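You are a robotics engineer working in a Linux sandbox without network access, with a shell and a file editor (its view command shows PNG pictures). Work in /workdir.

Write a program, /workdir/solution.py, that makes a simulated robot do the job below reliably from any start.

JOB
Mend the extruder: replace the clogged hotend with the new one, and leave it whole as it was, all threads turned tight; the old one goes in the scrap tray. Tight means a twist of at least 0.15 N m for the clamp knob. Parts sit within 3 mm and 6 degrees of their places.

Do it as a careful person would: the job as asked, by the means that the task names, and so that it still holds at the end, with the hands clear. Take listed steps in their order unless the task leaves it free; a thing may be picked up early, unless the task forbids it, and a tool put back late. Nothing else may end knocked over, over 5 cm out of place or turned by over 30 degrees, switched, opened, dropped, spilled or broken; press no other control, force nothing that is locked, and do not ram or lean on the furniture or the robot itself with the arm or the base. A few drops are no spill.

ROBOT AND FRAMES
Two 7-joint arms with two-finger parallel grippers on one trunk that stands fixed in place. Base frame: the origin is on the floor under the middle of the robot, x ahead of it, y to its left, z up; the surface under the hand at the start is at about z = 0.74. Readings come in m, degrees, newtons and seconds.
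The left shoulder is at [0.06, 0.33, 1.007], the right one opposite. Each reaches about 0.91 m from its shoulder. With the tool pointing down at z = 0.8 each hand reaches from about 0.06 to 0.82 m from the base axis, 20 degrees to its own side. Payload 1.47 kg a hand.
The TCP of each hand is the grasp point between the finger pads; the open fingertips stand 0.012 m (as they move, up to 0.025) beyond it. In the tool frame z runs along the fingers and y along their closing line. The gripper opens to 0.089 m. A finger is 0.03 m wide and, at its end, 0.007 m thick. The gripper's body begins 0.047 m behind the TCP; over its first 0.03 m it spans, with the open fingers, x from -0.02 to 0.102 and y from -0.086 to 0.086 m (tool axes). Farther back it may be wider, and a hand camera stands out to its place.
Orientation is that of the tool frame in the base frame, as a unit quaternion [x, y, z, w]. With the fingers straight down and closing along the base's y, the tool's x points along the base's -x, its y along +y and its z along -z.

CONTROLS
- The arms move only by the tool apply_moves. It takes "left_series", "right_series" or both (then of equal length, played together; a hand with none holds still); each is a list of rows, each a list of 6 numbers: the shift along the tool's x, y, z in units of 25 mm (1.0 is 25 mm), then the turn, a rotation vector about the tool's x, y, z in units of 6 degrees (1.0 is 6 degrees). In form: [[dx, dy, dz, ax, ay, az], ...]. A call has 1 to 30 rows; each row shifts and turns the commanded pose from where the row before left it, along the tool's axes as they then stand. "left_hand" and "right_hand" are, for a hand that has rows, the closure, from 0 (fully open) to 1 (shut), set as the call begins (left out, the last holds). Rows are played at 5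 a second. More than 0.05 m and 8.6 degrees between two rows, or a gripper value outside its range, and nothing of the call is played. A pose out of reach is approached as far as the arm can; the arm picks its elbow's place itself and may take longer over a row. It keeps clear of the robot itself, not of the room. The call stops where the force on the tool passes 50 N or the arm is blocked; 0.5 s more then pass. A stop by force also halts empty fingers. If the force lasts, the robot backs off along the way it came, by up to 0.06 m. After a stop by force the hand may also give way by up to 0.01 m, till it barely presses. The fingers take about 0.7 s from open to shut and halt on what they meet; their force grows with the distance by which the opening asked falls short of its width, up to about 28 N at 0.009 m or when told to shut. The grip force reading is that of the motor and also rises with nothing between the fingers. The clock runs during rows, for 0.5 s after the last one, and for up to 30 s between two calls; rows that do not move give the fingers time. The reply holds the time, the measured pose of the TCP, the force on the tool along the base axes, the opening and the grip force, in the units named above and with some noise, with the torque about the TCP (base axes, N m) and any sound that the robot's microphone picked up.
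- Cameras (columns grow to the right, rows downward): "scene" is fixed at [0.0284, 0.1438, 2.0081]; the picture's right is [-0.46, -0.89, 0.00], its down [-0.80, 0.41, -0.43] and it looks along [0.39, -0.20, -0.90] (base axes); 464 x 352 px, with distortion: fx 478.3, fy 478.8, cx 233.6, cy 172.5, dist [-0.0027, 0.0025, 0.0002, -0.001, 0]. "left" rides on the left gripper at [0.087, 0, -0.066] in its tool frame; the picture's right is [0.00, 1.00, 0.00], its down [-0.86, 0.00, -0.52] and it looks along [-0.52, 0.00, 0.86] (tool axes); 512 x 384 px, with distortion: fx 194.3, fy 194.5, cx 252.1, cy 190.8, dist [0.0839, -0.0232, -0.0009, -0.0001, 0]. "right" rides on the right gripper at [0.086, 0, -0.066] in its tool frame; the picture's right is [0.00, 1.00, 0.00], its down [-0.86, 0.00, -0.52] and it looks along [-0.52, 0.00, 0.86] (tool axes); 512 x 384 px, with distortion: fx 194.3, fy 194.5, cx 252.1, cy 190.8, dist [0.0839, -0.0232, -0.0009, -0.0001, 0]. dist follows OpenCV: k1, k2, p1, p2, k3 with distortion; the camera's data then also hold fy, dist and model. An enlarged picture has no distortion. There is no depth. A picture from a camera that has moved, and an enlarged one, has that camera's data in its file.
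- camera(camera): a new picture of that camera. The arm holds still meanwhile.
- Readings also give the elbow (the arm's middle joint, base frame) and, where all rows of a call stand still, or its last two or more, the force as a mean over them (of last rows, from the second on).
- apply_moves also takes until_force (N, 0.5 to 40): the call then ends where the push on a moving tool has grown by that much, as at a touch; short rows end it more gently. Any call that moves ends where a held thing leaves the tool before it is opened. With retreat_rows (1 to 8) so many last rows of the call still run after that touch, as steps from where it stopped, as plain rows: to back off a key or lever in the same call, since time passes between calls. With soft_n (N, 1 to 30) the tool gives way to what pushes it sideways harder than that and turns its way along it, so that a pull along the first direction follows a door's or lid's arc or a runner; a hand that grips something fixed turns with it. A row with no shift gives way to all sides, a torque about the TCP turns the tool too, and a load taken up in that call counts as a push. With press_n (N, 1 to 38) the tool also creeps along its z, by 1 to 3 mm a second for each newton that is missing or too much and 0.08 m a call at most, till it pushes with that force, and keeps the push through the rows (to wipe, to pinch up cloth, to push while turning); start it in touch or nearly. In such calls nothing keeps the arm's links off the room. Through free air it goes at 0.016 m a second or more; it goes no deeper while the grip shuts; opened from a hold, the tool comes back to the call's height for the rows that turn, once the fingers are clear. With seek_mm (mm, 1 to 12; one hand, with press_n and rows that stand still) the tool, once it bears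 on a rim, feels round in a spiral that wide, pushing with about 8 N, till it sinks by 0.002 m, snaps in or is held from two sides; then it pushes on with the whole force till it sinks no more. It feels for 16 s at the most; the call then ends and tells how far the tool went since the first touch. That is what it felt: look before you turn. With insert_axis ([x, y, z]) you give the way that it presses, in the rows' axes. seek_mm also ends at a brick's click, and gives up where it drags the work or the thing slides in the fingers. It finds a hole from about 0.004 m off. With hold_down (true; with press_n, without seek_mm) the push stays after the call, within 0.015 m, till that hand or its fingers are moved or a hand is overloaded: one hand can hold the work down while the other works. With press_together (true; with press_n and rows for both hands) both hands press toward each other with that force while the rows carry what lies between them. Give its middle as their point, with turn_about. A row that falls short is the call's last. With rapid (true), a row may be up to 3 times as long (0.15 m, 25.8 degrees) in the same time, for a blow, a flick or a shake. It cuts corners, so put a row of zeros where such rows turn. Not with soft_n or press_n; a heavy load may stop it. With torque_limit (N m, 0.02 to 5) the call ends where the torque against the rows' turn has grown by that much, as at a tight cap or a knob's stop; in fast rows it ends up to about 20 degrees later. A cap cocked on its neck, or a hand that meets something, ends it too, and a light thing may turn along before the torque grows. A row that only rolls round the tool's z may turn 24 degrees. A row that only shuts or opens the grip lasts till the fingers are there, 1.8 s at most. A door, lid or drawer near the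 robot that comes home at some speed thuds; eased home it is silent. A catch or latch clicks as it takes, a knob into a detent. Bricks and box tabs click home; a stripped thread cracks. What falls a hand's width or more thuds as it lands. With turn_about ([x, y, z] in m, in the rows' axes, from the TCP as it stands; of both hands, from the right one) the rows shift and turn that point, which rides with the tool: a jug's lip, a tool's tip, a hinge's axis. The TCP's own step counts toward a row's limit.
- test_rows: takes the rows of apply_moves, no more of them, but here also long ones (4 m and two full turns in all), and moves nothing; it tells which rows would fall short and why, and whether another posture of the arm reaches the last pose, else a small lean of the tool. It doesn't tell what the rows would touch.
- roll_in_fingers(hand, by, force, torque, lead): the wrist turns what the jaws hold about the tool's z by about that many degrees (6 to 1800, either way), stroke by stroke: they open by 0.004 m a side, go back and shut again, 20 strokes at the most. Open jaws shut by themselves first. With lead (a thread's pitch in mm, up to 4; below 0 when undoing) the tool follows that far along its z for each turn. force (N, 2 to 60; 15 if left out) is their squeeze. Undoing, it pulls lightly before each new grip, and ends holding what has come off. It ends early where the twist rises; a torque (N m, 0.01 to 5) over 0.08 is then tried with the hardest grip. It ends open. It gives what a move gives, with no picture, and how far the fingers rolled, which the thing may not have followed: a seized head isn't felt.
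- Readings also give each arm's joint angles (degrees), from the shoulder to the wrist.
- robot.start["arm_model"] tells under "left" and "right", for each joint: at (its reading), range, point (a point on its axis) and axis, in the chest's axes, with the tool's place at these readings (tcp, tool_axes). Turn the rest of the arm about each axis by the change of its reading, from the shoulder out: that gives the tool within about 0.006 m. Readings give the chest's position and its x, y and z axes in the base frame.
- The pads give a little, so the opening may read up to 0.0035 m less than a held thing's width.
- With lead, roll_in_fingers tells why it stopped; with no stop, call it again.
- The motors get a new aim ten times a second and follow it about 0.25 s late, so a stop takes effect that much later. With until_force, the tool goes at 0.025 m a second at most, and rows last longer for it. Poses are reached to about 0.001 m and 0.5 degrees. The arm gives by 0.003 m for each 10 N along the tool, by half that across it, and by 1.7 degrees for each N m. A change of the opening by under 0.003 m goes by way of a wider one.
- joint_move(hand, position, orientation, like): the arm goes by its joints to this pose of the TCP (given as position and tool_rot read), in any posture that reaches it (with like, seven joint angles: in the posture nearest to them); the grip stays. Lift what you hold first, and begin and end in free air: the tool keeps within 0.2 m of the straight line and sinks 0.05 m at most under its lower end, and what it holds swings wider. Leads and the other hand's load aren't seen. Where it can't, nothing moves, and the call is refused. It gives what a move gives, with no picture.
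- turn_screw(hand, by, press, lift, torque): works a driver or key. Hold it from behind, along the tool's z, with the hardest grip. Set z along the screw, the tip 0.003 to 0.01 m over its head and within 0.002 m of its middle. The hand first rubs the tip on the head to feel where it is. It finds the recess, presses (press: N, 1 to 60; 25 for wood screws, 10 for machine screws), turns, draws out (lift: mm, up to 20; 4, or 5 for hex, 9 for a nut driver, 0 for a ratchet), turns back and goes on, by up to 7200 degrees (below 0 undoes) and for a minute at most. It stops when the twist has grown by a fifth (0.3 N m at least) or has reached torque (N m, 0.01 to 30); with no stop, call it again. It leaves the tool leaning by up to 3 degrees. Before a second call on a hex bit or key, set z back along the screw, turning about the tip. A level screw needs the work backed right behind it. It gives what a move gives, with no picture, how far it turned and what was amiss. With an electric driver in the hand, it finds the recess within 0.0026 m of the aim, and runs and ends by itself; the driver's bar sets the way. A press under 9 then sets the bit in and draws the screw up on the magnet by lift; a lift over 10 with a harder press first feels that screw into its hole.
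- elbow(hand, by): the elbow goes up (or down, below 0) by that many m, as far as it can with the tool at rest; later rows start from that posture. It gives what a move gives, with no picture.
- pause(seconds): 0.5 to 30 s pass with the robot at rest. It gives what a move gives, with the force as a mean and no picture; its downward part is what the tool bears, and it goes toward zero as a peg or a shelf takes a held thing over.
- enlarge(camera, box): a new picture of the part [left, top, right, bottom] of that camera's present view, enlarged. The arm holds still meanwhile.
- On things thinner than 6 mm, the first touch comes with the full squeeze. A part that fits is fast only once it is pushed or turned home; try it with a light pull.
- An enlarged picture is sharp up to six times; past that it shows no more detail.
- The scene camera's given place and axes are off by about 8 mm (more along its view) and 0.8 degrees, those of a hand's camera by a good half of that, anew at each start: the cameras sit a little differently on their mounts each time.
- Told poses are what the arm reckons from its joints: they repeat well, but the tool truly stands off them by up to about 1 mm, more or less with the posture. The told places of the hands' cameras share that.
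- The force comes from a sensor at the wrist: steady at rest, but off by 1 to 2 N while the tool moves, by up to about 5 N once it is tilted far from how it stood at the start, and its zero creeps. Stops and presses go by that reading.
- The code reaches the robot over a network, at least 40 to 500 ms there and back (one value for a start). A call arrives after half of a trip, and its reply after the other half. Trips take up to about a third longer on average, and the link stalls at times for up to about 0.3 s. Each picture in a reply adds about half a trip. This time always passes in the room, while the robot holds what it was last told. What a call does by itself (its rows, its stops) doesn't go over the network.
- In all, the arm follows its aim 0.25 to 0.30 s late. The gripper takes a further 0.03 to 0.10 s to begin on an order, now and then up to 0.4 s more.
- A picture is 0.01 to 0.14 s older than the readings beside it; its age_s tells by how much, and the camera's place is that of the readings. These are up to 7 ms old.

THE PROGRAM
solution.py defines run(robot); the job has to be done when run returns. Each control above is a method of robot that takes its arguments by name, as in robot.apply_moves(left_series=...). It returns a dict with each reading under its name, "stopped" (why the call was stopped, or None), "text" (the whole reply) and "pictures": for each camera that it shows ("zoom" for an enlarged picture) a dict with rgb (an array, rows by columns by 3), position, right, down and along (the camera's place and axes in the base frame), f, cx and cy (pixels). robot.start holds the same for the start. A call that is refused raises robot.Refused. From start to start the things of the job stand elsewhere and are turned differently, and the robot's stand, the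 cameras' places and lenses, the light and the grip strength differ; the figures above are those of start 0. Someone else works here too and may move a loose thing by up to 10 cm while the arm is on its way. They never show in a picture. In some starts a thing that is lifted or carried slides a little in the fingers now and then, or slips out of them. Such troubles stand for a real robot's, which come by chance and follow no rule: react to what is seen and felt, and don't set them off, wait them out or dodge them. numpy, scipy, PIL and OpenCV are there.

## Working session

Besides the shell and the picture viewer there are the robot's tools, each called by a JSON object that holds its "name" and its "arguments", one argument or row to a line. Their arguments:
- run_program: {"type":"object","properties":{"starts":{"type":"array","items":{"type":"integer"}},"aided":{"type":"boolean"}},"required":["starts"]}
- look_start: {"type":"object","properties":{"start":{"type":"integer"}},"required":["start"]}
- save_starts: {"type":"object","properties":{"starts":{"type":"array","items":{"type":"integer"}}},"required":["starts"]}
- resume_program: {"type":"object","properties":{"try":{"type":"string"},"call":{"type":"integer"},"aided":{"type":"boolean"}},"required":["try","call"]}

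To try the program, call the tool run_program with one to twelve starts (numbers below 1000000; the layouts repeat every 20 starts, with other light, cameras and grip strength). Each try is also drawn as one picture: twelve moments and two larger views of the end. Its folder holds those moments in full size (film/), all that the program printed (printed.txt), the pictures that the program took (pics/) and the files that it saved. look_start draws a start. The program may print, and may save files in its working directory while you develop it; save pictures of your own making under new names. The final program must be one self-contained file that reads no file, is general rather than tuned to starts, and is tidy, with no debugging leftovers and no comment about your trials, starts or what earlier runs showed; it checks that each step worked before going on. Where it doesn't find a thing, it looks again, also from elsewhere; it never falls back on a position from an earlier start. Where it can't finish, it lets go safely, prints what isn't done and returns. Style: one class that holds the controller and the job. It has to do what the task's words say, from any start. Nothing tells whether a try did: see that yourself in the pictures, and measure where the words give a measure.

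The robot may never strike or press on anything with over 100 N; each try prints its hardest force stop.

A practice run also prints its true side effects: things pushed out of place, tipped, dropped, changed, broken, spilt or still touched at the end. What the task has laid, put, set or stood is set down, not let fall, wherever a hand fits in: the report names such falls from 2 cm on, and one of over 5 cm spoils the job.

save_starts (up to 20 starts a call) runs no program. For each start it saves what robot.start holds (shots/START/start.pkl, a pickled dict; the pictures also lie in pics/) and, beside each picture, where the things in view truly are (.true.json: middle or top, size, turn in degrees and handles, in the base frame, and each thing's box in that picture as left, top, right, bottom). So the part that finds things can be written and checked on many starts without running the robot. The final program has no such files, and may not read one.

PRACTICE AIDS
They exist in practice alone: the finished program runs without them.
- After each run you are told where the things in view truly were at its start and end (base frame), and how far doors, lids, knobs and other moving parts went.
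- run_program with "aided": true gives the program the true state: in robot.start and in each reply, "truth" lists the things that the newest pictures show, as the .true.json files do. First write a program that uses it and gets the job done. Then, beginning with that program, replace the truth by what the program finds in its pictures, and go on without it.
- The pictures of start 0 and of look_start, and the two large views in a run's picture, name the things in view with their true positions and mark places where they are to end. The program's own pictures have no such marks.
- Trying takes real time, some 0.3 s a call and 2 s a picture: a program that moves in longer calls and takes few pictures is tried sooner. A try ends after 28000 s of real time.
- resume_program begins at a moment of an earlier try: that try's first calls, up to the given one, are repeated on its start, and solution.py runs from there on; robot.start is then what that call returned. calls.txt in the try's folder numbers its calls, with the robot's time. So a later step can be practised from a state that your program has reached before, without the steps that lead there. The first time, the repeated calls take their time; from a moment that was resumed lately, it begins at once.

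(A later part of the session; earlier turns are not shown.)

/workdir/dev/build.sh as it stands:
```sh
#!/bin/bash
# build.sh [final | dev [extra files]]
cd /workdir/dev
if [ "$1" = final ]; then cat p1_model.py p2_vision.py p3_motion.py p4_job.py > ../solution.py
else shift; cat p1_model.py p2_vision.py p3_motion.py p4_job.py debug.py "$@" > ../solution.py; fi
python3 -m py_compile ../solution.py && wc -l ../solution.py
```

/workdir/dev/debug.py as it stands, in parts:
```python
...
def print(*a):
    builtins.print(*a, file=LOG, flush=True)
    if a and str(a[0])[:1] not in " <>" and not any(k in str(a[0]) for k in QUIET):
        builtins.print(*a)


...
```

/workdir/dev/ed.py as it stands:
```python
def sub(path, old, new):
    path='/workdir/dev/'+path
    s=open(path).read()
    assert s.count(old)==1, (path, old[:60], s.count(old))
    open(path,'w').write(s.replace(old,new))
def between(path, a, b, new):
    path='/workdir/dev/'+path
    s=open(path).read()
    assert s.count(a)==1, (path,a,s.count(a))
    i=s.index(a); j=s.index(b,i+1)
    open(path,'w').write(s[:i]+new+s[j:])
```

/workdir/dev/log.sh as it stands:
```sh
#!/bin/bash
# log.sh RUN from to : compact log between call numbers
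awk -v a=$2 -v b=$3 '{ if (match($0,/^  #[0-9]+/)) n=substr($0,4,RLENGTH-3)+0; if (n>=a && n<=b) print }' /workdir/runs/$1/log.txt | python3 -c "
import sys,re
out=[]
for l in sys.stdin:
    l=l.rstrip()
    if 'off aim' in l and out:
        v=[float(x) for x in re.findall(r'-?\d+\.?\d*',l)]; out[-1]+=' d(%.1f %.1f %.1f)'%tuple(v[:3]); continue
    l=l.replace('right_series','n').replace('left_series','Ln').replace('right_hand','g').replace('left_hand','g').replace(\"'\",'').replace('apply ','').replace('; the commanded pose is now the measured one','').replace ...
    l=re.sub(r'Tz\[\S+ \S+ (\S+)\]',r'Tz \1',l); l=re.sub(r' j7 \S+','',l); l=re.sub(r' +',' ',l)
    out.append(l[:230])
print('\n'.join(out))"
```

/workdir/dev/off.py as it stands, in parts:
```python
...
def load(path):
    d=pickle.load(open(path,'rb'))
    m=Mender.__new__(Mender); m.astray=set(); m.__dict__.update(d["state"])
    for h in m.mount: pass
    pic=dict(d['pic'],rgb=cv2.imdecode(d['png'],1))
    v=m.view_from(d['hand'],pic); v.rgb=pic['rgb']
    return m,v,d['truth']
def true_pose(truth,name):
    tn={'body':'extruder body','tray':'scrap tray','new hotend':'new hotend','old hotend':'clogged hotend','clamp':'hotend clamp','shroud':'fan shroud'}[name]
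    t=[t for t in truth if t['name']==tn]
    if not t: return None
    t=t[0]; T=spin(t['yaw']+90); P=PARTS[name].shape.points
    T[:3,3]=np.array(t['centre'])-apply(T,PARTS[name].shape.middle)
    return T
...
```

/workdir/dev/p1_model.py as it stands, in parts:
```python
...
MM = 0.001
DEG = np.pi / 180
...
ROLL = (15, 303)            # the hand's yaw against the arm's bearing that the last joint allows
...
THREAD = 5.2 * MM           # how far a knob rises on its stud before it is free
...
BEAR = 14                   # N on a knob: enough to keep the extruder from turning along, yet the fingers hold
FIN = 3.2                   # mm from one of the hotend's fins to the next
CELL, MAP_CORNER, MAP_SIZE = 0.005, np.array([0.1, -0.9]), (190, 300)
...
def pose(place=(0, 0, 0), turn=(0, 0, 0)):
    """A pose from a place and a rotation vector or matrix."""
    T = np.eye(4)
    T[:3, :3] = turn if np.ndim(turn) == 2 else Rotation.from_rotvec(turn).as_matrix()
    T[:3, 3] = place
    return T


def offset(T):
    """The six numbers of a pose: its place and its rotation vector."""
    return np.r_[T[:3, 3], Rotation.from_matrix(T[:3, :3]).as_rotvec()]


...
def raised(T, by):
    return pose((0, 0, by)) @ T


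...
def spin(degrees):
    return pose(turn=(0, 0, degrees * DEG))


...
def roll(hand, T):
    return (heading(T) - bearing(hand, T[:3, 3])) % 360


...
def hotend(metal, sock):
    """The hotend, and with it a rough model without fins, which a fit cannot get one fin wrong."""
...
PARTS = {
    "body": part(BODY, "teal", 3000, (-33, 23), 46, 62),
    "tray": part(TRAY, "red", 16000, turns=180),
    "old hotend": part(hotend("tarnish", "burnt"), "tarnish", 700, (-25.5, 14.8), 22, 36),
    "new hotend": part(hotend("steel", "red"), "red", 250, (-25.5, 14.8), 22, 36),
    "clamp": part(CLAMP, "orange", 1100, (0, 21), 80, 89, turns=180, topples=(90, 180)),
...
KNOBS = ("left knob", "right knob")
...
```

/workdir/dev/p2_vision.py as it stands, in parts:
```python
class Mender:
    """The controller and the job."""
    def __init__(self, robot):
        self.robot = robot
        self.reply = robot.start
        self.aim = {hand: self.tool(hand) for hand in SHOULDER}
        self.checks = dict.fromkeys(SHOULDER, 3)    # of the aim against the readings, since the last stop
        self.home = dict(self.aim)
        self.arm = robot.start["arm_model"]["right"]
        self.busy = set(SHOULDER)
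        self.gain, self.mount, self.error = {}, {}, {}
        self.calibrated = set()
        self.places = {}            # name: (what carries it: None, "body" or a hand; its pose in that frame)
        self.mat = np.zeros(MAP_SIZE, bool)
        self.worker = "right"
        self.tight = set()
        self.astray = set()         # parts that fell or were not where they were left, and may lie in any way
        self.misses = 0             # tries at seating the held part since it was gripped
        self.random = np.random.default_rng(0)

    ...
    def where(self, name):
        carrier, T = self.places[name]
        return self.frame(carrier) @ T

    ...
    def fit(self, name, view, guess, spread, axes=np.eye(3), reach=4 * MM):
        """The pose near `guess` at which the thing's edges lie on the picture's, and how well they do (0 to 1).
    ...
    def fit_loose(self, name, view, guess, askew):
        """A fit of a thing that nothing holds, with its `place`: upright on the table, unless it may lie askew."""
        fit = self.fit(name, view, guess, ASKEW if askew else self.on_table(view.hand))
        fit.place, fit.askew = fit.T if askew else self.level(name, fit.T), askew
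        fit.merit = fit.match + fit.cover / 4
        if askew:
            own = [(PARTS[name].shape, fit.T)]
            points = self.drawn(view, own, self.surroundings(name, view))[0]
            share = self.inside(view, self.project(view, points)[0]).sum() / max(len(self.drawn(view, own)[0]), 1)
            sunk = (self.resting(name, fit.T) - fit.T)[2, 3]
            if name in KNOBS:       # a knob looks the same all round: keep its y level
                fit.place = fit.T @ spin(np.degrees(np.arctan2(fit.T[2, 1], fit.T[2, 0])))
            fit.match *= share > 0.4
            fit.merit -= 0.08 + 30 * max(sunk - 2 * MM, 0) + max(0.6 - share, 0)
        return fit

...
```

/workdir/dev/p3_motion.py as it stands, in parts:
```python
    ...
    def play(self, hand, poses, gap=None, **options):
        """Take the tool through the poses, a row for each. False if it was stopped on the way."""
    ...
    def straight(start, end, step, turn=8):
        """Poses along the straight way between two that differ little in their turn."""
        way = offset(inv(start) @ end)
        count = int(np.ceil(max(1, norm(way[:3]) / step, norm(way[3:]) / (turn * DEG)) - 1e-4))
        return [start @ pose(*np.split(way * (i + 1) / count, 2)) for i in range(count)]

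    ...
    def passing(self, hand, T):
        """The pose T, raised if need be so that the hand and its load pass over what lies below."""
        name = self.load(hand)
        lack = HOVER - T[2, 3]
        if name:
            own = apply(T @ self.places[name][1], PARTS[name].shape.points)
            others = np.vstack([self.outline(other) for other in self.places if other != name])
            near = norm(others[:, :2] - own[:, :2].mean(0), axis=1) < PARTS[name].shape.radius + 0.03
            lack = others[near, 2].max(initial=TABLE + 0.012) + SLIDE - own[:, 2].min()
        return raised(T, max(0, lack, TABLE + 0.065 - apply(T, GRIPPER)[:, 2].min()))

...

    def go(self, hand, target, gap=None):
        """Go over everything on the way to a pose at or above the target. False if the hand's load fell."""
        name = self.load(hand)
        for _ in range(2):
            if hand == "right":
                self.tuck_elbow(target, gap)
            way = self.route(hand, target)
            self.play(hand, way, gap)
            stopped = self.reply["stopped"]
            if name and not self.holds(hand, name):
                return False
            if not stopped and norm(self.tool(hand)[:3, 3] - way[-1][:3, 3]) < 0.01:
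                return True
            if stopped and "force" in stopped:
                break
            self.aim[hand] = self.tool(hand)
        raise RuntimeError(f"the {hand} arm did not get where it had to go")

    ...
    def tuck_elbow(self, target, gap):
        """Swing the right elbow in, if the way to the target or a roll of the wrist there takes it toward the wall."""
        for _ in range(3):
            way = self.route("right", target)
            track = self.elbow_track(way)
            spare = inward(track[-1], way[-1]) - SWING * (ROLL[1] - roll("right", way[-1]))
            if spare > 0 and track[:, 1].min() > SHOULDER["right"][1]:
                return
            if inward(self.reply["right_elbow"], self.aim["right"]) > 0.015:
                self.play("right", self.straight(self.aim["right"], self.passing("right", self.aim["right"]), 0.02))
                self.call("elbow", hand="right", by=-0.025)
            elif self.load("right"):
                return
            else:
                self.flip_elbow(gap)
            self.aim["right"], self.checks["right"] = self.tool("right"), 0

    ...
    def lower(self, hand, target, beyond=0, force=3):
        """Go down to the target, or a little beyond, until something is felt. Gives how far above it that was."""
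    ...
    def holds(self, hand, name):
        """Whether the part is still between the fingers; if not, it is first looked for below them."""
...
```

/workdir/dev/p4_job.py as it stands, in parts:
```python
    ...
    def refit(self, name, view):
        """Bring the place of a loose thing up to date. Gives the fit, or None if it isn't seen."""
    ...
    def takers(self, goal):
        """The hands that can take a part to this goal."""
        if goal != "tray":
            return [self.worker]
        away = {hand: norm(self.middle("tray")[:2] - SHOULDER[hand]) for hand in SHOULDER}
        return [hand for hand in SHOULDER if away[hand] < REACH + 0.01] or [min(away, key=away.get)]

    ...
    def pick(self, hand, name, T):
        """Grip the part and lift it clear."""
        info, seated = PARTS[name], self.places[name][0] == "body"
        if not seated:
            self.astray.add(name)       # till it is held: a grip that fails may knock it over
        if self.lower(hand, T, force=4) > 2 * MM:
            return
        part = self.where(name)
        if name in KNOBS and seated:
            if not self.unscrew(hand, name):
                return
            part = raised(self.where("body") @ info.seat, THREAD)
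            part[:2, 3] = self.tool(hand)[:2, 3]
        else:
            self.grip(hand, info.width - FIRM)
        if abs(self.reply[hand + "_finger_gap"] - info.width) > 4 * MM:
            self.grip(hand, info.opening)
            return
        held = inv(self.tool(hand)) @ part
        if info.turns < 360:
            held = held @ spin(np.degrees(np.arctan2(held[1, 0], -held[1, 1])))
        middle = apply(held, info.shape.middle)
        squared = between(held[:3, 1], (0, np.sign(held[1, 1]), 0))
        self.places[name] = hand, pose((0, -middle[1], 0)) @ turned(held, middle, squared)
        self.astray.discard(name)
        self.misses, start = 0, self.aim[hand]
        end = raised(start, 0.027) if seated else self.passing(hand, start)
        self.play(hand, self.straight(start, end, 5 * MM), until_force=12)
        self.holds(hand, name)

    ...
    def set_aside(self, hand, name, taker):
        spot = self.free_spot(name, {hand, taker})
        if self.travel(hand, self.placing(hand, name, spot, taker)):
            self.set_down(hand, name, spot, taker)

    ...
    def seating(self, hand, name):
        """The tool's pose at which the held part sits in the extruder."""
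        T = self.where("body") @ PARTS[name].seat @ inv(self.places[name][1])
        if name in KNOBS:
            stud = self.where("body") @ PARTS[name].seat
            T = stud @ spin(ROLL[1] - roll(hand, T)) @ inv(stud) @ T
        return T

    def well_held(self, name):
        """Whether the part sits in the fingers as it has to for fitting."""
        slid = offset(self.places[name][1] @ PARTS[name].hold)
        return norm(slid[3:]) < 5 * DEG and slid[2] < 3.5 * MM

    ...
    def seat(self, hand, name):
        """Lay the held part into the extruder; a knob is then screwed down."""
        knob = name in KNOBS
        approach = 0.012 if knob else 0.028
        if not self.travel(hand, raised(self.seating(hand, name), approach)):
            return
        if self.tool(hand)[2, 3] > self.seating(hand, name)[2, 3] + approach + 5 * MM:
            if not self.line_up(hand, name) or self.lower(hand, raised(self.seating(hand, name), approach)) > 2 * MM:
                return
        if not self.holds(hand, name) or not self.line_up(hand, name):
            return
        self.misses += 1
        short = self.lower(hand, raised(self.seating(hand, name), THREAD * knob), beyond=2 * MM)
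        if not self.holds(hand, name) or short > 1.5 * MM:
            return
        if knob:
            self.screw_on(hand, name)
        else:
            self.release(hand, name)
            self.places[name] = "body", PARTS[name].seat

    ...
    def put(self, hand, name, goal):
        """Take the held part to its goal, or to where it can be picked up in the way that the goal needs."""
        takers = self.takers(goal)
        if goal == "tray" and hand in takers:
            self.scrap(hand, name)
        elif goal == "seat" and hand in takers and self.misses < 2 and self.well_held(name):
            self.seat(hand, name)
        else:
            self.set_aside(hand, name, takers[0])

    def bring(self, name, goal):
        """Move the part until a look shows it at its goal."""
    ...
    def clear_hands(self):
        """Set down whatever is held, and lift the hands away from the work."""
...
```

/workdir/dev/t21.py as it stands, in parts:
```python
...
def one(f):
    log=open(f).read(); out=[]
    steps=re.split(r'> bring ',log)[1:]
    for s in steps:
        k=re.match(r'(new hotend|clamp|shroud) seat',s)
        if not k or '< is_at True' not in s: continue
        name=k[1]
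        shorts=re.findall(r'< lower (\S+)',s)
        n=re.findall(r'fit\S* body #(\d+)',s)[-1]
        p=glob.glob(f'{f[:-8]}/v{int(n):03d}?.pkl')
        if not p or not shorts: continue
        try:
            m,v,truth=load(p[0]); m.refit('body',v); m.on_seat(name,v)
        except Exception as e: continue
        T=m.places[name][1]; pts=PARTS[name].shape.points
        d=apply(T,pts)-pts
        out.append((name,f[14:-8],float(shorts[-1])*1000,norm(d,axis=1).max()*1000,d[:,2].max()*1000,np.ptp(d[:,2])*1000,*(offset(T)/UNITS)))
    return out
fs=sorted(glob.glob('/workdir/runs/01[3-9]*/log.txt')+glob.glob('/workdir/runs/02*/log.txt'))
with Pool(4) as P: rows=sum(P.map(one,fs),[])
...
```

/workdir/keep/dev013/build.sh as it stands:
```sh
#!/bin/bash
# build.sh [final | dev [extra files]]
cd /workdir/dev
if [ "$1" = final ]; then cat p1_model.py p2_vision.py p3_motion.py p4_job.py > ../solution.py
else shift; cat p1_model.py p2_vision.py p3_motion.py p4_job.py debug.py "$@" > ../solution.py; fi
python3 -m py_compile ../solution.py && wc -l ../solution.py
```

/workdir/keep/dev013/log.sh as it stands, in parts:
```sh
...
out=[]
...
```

```bash
cd /workdir/runs/026_start13; python3 -c "
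import cv2,numpy as np
cv2.imwrite('/workdir/pics/m.png',np.hstack([cv2.resize(cv2.imread(f'side{k}.png'),(680,510),interpolation=cv2.INTER_CUBIC) for k in (0,1)]))"
```

```text
(no output)
```

View /workdir/pics/m.png

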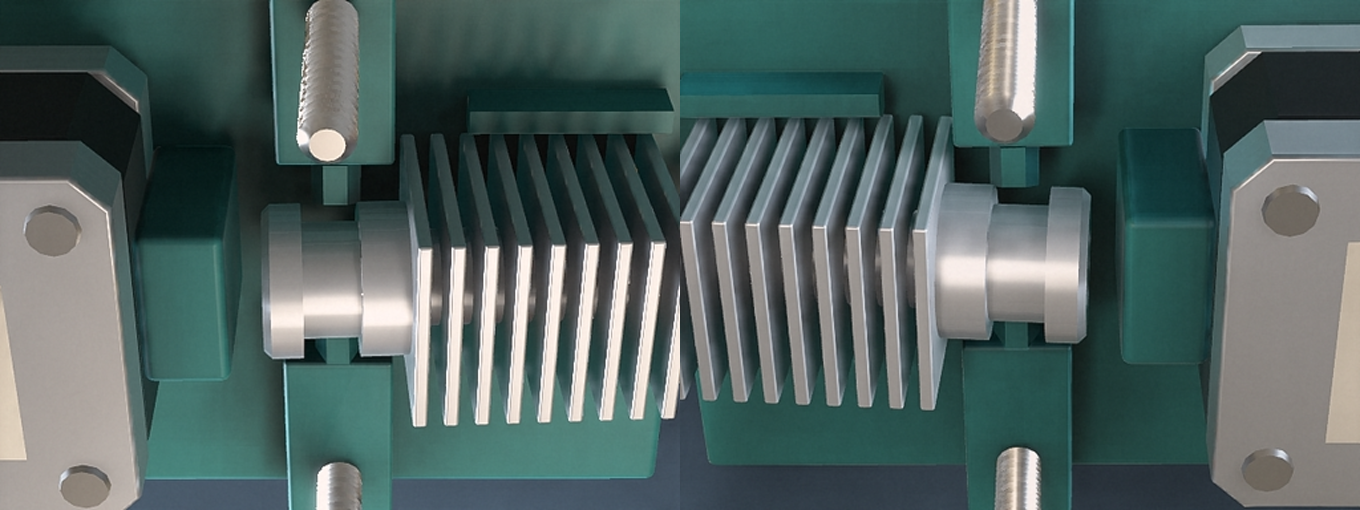

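```bash
cd /workdir/dev; export OMP_NUM_THREADS=1 OPENBLAS_NUM_THREADS=1; cat > t22.py <<'EOF'
from off import *
import re
from multiprocessing import Pool
def rel(truth,name):
    t={t['name']:t for t in truth}
    if name not in t or 'extruder body' not in t: return None
    b=t['extruder body']; a=np.radians(b['yaw']+90)
    return (np.subtract(t[name]['centre'],b['centre'])[:2]@(np.cos(a),np.sin(a)))*1000, t[name]['tilt']
def one(p):
    try:
        m,v,truth=load(p); r=rel(truth,'new hotend')
    except Exception: return
    if not r or m.places['new hotend'][0]!='body': return
    m.refit('body',v); seat=m.where('body'); out=[]
    for tilt in (1,2,4):
        f=m.fit('new hotend',v,seat,np.array([.7,.7,2,tilt,tilt,1]),reach=3*MM)
        T=inv(seat)@f.T
        out+=[offset(T)[4]/DEG]
    return p[14:],r[1],r[0],*out
ps=[];olds=[]
for f in sorted(glob.glob('/workdir/runs/01[3-9]*/log.txt')+glob.glob('/workdir/runs/02*/log.txt')):
    log=open(f).read()
    if '025' in f or '026' in f: ns=re.findall(r'fit\S* body #(\d+)[^\n]*\n(?:  fit\S* new hotend[^\n]*\n)+< see',log)
    else:
        s=[s for s in re.split(r'> bring ',log)[1:] if s.startswith('new hotend seat') and '< is_at True' in s]
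        ns=[re.findall(r'fit\S* body #(\d+)',s[0])[-1]] if s else []
        s=[s for s in re.split(r'> bring ',log)[1:] if s.startswith('old hotend')]
        if s:
            n=re.findall(r'fit\S* body #(\d+)',s[0])[0]
            r=rel(pickle.load(open(glob.glob(f'{f[:-8]}/v{int(n):03d}?.pkl')[0],'rb'))['truth'],'clogged hotend')
            if r: olds.append(r[0])
    ps+=sum([glob.glob(f'{f[:-8]}/v{int(n):03d}?.pkl') for n in ns],[])
with Pool(4) as P: rows=[r for r in P.map(one,ps) if r]
A=np.array([r[1:] for r in rows]); np.set_printoptions(linewidth=200,suppress=True)
print('old',len(olds),np.mean(olds).round(2),np.std(olds).round(2))
for tag,B in (('home',A[A[:,0]<2]),('caught',A[A[:,0]>=2])):
    print(tag,len(B),'x',B[:,1].mean().round(2),B[:,1].std().round(2),'ry mean',B[:,2:].mean(0).round(2),'std',B[:,2:].std(0).round(2),'min',B[:,2:].min(0).round(2),'max',B[:,2:].max(0).round(2))
EOF
python3 t22.py
```

```text
old 47 -40.49 4.69
home 47 x -39.63 0.58 ry mean [-0.21 -0.36 -0.45] std [0.27 0.36 0.39] min [-0.77 -1.27 -1.46] max [0.4  0.44 0.42]
caught 24 x -38.67 1.13 ry mean [-1.98 -2.66 -2.86] std [0.5  0.59 0.61] min [-2.85 -3.42 -3.62] max [-0.11 -0.19 -0.27]
```

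```bash
cd /workdir/dev; export OMP_NUM_THREADS=1 OPENBLAS_NUM_THREADS=1; cat >> t22.py <<'EOF'
o=np.array(olds); o=o[abs(o-np.median(o))<3]; print('old',len(o),o.mean().round(2))
print([(r[0],r[1],np.round(r[2:],1)) for r in sorted(rows,key=lambda r:-r[3]) if r[1]>=2][:3])
EOF
python3 t22.py | tail -2
```

```text
old 46 -39.8
[('019_start0/v185r.pkl', 90, array([-39. ,  -0.1,  -0.2,  -0.3])), ('025_start13/v108r.pkl', 3, array([-38.1,  -1.5,  -2.2,  -2.4])), ('025_start13/v152r.pkl', 3, array([-38.1,  -1.6,  -2.5,  -2.8]))]
```

```bash
cd /workdir/dev; cat > /tmp/e.py <<'EOF'
import sys; sys.path.insert(0,'/workdir/dev')
from ed import *
sub('p1_model.py','''FIN = 3.2 ''','''SHIFTS = (0, -0.8, 0.8, -1.6, 1.6)      # mm toward the camera, the way a view is least sure of, try by try
FIN = 3.2 ''')
sub('p2_vision.py','''        self.misses = 0             # tries at seating the held part since it was gripped
''','''        self.misses = []            # how far short of its seat the held part has stopped, try by try
        self.shifts = dict.fromkeys(PARTS, 0)       # how many of SHIFTS each part has used up
''')
sub('p4_job.py','''        self.misses, start = 0, self.aim[hand]''','''        self.misses, start = [], self.aim[hand]''')
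sub('p4_job.py','''            T = stud @ spin(ROLL[1] - roll(hand, T)) @ inv(stud) @ T
        return T
''','''            T = stud @ spin(ROLL[1] - roll(hand, T)) @ inv(stud) @ T
        shift = SHIFTS[self.shifts[name] % len(SHIFTS)]
        if name == "new hotend":        # its groove catches most easily on the tabs' nozzle side
            shift -= 0.4
        return T @ pose((shift * MM, 0, 0))
''')
sub('p4_job.py','''        self.misses += 1
        short = self.lower(hand, raised(self.seating(hand, name), THREAD * knob), beyond=2 * MM)
        if not self.holds(hand, name) or short > 1.5 * MM:
            return
''','''        short = self.lower(hand, raised(self.seating(hand, name), THREAD * knob), beyond=2 * MM)
        self.shifts[name] += name != "clamp" or short > 4 * MM
        if not self.holds(hand, name) or short > 1.2 * MM:
            self.misses.append(short)
            return
''')
sub('p4_job.py','''        if name in KNOBS:
            points = points.mean(0)[None]
''','''        if name == "new hotend" and abs(offset(T)[4]) > 1.15 * DEG:     # its groove is caught on the tabs
            return False
        if name in KNOBS:
            points = points.mean(0)[None]
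''')
sub('p4_job.py','''        elif goal == "seat" and hand in takers and self.misses < 2 and self.well_held(name):
            self.seat(hand, name)
        else:
            self.set_aside(hand, name, takers[0])
''','''        elif goal == "seat" and hand in takers and len(self.misses) < 2 and self.well_held(name):
            self.seat(hand, name)
        else:
            self.set_aside(hand, name, takers[0])
            if name == "clamp" and not self.load(hand) and len(self.misses) == 2 and max(self.misses) < 4 * MM:
                print("The clamp stops just short of its seat, so the hotend is laid in again.")
                self.bring("new hotend", "aside")
                self.bring("new hotend", "seat")
''')
EOF
python3 /tmp/e.py; cat > x11.py <<'EOF'


def experiment(robot):
    # from a moment at which the hotend lies caught: first the clamp's fallback, then the check by eye
    m = Mender.__new__(Mender)
    m.__dict__.update(pickle.load(open("/workdir/runs/024_start13/state163.pkl", "rb")))
    m.robot, m.misses, m.shifts = robot, [], dict.fromkeys(PARTS, 0)
    m.shifts["new hotend"] = 2
    m.bring("clamp", "seat")
    t = {t["name"]: t for t in robot.truth}
    builtins.print(m.shifts, t["hotend clamp"], t.get("new hotend"))
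    m.clear_hands()
EOF
./build.sh dev x11.py
```

```text
1540 ../solution.py
```

{"name": "resume_program", "arguments": {
  "try": "024_start13",
  "call": 163,
  "aided": true
}}

```text
start 13: the program ran to its end; ended at 563 s after 117 calls; force stops 0; side effects: ph clamp is still touched; picture: runs/027_start13/film.png
truly, at the start (base frame, m): extruder body middle [0.701, -0.083, 0.761], turned -74.0 degrees; new hotend middle [0.513, -0.061, 0.751], turned 150.0 degrees; hotend clamp middle [0.689, -0.087, 0.765], turned -74.0 degrees; fan shroud middle [0.669, -0.093, 0.766], turned -74.0 degrees; clamp knob middle [0.681, -0.059, 0.787], turned -74.0 degrees; clamp knob middle [0.697, -0.115, 0.787], turned -74.0 degrees; clogged hotend middle [0.663, -0.095, 0.759], turned -74.0 degrees; scrap top [0.625, 0.18, 0.744], turned -90.0 degrees; scrap tray middle [0.625, 0.18, 0.754], turned -90.0 degrees; plug-in relay middle [0.616, 0.325, 0.764], turned -90.0 degrees; blade fuse middle [0.616, 0.37, 0.759], turned -90.0 degrees; terminal plug middle [0.664, 0.344, 0.759], turned -90.0 degrees; parts stand middle [0.64, 0.37, 0.748], turned -90.0 degrees; blade fuse middle [0.616, 0.415, 0.759], turned -90.0 degrees; terminal plug middle [0.664, 0.396, 0.759], turned -90.0 degrees
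truly, at the end (base frame, m): extruder body middle [0.681, -0.093, 0.761], turned -67.0 degrees; new hotend middle [0.646, -0.108, 0.759], turned -69.0 degrees; hotend clamp middle [0.648, -0.108, 0.776], turned -70.0 degrees; fan shroud middle [0.549, -0.168, 0.758], turned -67.0 degrees; clamp knob middle [0.579, -0.029, 0.751], turned 71.0 degrees; clamp knob middle [0.645, -0.205, 0.751], turned 59.0 degrees; clogged hotend middle [0.622, 0.177, 0.755], turned -37.0 degrees; scrap top [0.625, 0.18, 0.744], turned -90.0 degrees; leaflet middle [0.914, -0.156, 0.873], turned -91.0 degrees; scrap tray middle [0.625, 0.18, 0.754], turned -90.0 degrees; blade fuse middle [0.616, 0.415, 0.759], turned -90.0 degrees; blade fuse middle [0.616, 0.37, 0.759], turned -90.0 degrees; plug-in relay middle [0.616, 0.325, 0.764], turned -90.0 degrees; parts stand middle [0.64, 0.37, 0.748], turned -90.0 degrees; terminal plug middle [0.664, 0.396, 0.759], turned -90.0 degrees; terminal plug middle [0.664, 0.344, 0.759], turned -90.0 degrees
The clamp stops just short of its seat, so the hotend is laid in again.
Traceback (most recent call last):
  File "solution.py", line 1526, in run
    (globals().get("experiment") or plain_run)(Spy(robot))
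    ~~~~~~~~~~~~~~~~~~~~~~~~~~~~~~~~~~~~~~~~~~^^^^^^^^^^^^
  File "solution.py", line 1537, in experiment
    m.bring("clamp", "seat")
    ~~~~~~~^^^^^^^^^^^^^^^^^
  File "solution.py", line 1486, in f
    r = plain[key](self, *a, **k)
  File "solution.py", line 1311, in bring
    self.put(carrier, name, goal)
    ~~~~~~~~^^^^^^^^^^^^^^^^^^^^^
  File "solution.py", line 1486, in f
    r = plain[key](self, *a, **k)
  File "solution.py", line 1303, in put
    self.bring("new hotend", "aside")
    ~~~~~~~~~~^^^^^^^^^^^^^^^^^^^^^^^
  File "solution.py", line 1486, in f
    r = plain[key](self, *a, **k)
  File "solution.py", line 1321, in bring
    raise RuntimeError(f"the {name} did not get there in many tries")
RuntimeError: the new hotend did not get there in many tries
```

```bash
cd /workdir/dev; ./log.sh 027_start13 0 36 | grep -v "^< is_at\|^> is_at\|^< see\|^> lower\|^> see\|^< spot\|line_up" | cut -c1-150 | tail -48
```

```text
 fit(0.1s) clamp #13: edge 0.92 cover 0.72 [670.2 -100.6 779.1 | 22.6 -0.1 -0.2]
 fit(0.1s) body #13: edge 0.87 cover 0.71 [670.5 -99.8 740.2 | 23.0 0.1 0.1]
 #14 t390 {uf: 3 n: 3} p[670.6 -98.5 803.7] ely -0.10 F[-0.5 0.0 -0.3] Tz 0.01 gap80.0/27.0 d(0.4 0.6 0.1)
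< lower 9.372200308732648e-05
 fit(0.1s) clamp #15: edge 0.93 cover 0.72 [670.6 -99.3 767.8 | 23.2 -0.0 0.3]
 fit(0.1s) body #15: edge 0.84 cover 0.72 [670.5 -99.7 740.1 | 23.1 0.0 0.1]
 #16 t392 {uf: 3 n: 9} p[670.0 -98.1 777.6] ely -0.10 F[-0.6 -0.1 0.7] Tz 0.01 gap80.0/28.0 STOP row 9 : the force on the tool changed by as much as w
 #17 t394 {uf: 3 n: 2} p[670.9 -98.6 777.6] ely -0.10 F[-0.8 0.1 0.8] Tz 0.01 gap80.0/27.0 STOP row 2 : the force on the tool changed by as much as wa
< lower 0.002009818726003587
> put right clamp seat (after call 17)
> set_aside right clamp right (after call 17)
 #18 t398 {n: 18} p[494.4 -59.3 785.8] ely -0.05 F[-0.9 -0.3 -0.1] Tz 0.01 gap80.0/28.0 d(-0.3 -0.2 1.0)
 fit(0.0s) clamp #19: edge 0.94 cover 0.78 [494.8 -59.8 749.7 | 37.7 0.2 0.1]
 #20 t401 {uf: 2.5 n: 11} p[494.5 -59.1 757.0] ely -0.04 F[-0.2 -0.5 0.4] Tz 0.01 gap80.0/27.0 STOP row 11 : the force on the tool changed by as much 
< lower -1.1602515629038912e-05
 #21 t402 {g: 0.0 n: 1} p[494.5 -59.1 757.0] ely -0.04 F[-0.4 -0.2 -0.2] Tz 0.0 gap88.8/0.0 mean[-0.27 -0.03 0.19] d(0.0 0.0 0.2)
The clamp stops just short of its seat so the hotend is laid in again.
> bring new hotend aside (after call 21)
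> come_to new hotend aside (after call 21)
 #22 t405 {g: 0.595 n: 13} p[645.8 -109.6 837.8] ely -0.09 F[-0.6 0.1 -0.1] Tz 0.01 gap80.0/28.0 d(-0.1 0.3 -0.2)
 fit(0.1s) body #23: edge 0.91 cover 0.69 [671.2 -99.8 741.0 | 23.2 0.0 0.0]
 fit(0.2s) new hotend #23: edge 0.81 cover 0.85 [671.7 -99.6 740.8 | 22.3 -2.3 0.1]
> pick right new hotend (after call 23)
 #24 t409 {uf: 4 n: 13} p[647.1 -109.3 789.5] ely -0.09 F[-0.1 -0.1 0.5] Tz 0.01 gap80.0/28.0 STOP row 13 : the force on the tool changed by as much a
 #25 t410 {uf: 4 n: 3} p[646.6 -109.7 788.4] ely -0.09 F[-0.2 0.0 0.6] Tz 0.01 gap80.0/28.0 STOP row 3 : the force on the tool changed by as much as w
< lower 0.00844086418521961
> come_to new hotend aside (after call 25)
 #26 t412 {g: 0.595 n: 6} p[646.5 -110.2 838.2] ely -0.09 F[-0.4 -0.1 -0.1] Tz 0.01 gap80.0/28.0 d(-0.2 -0.3 0.2)
 fit(0.1s) body #27: edge 0.89 cover 0.70 [671.6 -99.5 741.1 | 23.3 -0.0 0.0]
 fit(0.2s) new hotend #27: edge 0.86 cover 0.90 [671.9 -100.4 739.7 | 20.8 0.3 0.1]
> pick right new hotend (after call 27)
 #28 t415 {uf: 4 n: 13} p[648.3 -109.1 788.4] ely -0.09 F[-0.1 -0.2 0.7] Tz 0.01 gap80.0/28.0 STOP row 13 : the force on the tool changed by as much a
 #29 t416 {uf: 4 n: 3} p[648.4 -109.0 788.4] ely -0.09 F[-0.5 -0.1 0.6] Tz 0.01 gap80.0/28.0 STOP row 3 : the force on the tool changed by as much as 
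< lower 0.008345671330102
> come_to new hotend aside (after call 29)
 #30 t418 {g: 0.595 n: 6} p[647.8 -110.1 838.0] ely -0.10 F[-0.4 -0.1 -0.1] Tz 0.01 gap80.0/28.0 d(-0.5 -0.7 0.0)
 fit(0.1s) body #31: edge 0.90 cover 0.71 [671.7 -99.7 741.1 | 23.2 0.1 0.0]
 fit(0.2s) new hotend #31: edge 0.84 cover 0.87 [672.1 -100.6 739.9 | 20.9 0.4 -0.1]
> pick right new hotend (after call 31)
 #32 t422 {uf: 4 n: 13} p[648.7 -109.4 788.5] ely -0.09 F[-0.2 -0.3 0.6] Tz 0.01 gap80.0/28.0 STOP row 13 : the force on the tool changed by as much a
 #33 t423 {uf: 4 n: 3} p[648.7 -109.3 788.5] ely -0.09 F[-0.3 0.0 0.5] Tz 0.01 gap80.0/28.0 STOP row 3 : the force on the tool changed by as much as w
< lower 0.00824917464864694
> come_to new hotend aside (after call 33)
 #34 t425 {g: 0.595 n: 6} p[648.9 -109.7 838.2] ely -0.10 F[-0.3 -0.1 -0.3] Tz 0.01 gap80.0/27.0 d(0.3 -0.2 0.2)
 fit(0.1s) body #35: edge 0.87 cover 0.70 [671.7 -99.9 741.0 | 23.2 0.1 0.0]
 fit(0.2s) new hotend #35: edge 0.85 cover 0.88 [672.0 -100.8 739.5 | 20.8 0.4 0.0]
> pick right new hotend (after call 35)
 #36 t428 {uf: 4 n: 13} p[648.7 -109.7 788.4] ely -0.09 F[-0.4 -0.2 0.4] Tz 0.01 gap80.0/28.0 STOP row 13 : the force on the tool changed by as much a
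```

```bash
cd /workdir/dev; cat > /tmp/e.py <<'EOF'
import sys; sys.path.insert(0,'/workdir/dev')
from ed import *
sub('p3_motion.py','''        name = self.load(hand)
        for _ in range(2):
            if hand == "right":
''','''        name = self.load(hand)
        if gap is not None and abs(gap - self.reply[hand + "_finger_gap"]) > 2 * MM:
            self.rise(hand)
        for _ in range(2):
            if hand == "right":
''')
sub('p3_motion.py','''    def go(self, hand, target, gap=None):''','''    def rise(self, hand):
        """Go straight up, if the hand is down among the things."""
        start, end = self.aim[hand], self.passing(hand, self.aim[hand])
        if end[2, 3] > start[2, 3] + 2 * MM:
            self.play(hand, self.straight(start, end, 0.02))

    def go(self, hand, target, gap=None):''')
sub('p3_motion.py','''                self.play("right", self.straight(self.aim["right"], self.passing("right", self.aim["right"]), 0.02))
''','''                self.rise("right")
''')
EOF
python3 /tmp/e.py; ./build.sh dev x11.py
```

```text
1548 ../solution.py
```

{"name": "resume_program", "arguments": {
  "try": "024_start13",
  "call": 163,
  "aided": true
}}

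```text
start 13: the program ran to its end; ended at 493 s after 71 calls; force stops 0; side effects: none; picture: runs/028_start13/film.png
truly, at the start (base frame, m): extruder body middle [0.701, -0.083, 0.761], turned -74.0 degrees; new hotend middle [0.513, -0.061, 0.751], turned 150.0 degrees; hotend clamp middle [0.689, -0.087, 0.765], turned -74.0 degrees; fan shroud middle [0.669, -0.093, 0.766], turned -74.0 degrees; clamp knob middle [0.681, -0.059, 0.787], turned -74.0 degrees; clamp knob middle [0.697, -0.115, 0.787], turned -74.0 degrees; clogged hotend middle [0.663, -0.095, 0.759], turned -74.0 degrees; scrap top [0.625, 0.18, 0.744], turned -90.0 degrees; scrap tray middle [0.625, 0.18, 0.754], turned -90.0 degrees; plug-in relay middle [0.616, 0.325, 0.764], turned -90.0 degrees; blade fuse middle [0.616, 0.37, 0.759], turned -90.0 degrees; terminal plug middle [0.664, 0.344, 0.759], turned -90.0 degrees; parts stand middle [0.64, 0.37, 0.748], turned -90.0 degrees; blade fuse middle [0.616, 0.415, 0.759], turned -90.0 degrees; terminal plug middle [0.664, 0.396, 0.759], turned -90.0 degrees
truly, at the end (base frame, m): extruder body middle [0.683, -0.095, 0.761], turned -67.0 degrees; new hotend middle [0.646, -0.111, 0.759], turned -67.0 degrees; hotend clamp middle [0.672, -0.1, 0.765], turned -67.0 degrees; fan shroud middle [0.549, -0.168, 0.758], turned -67.0 degrees; clamp knob middle [0.579, -0.029, 0.751], turned 71.0 degrees; clamp knob middle [0.645, -0.205, 0.751], turned 59.0 degrees; clogged hotend middle [0.622, 0.177, 0.755], turned -37.0 degrees; scrap top [0.625, 0.18, 0.744], turned -90.0 degrees; leaflet middle [0.914, -0.156, 0.873], turned -91.0 degrees; scrap tray middle [0.625, 0.18, 0.754], turned -90.0 degrees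; blade fuse middle [0.616, 0.415, 0.759], turned -90.0 degrees; blade fuse middle [0.616, 0.37, 0.759], turned -90.0 degrees; plug-in relay middle [0.616, 0.325, 0.764], turned -90.0 degrees; parts stand middle [0.64, 0.37, 0.748], turned -90.0 degrees; terminal plug middle [0.664, 0.396, 0.759], turned -90.0 degrees; terminal plug middle [0.664, 0.344, 0.759], turned -90.0 degrees
The clamp stops just short of its seat, so the hotend is laid in again.
{'body': 0, 'tray': 0, 'old hotend': 0, 'new hotend': 4, 'clamp': np.int64(0), 'shroud': 0, 'left knob': 0, 'right knob': 0} {'name': 'hotend clamp', 'centre': [0.672, -0.1, 0.765], 'size': [0.08, 0.012, 0.012], 'yaw': -67.0, 'tilt': 0, 'foot_top_z': [0.759, 0.771]} {'name': 'new hotend', 'centre': [0.646, -0.111, 0.759], 'size': [0.022, 0.068, 0.022], 'yaw': -67.0, 'tilt': 0, 'foot_top_z': [0.748, 0.77]}
```

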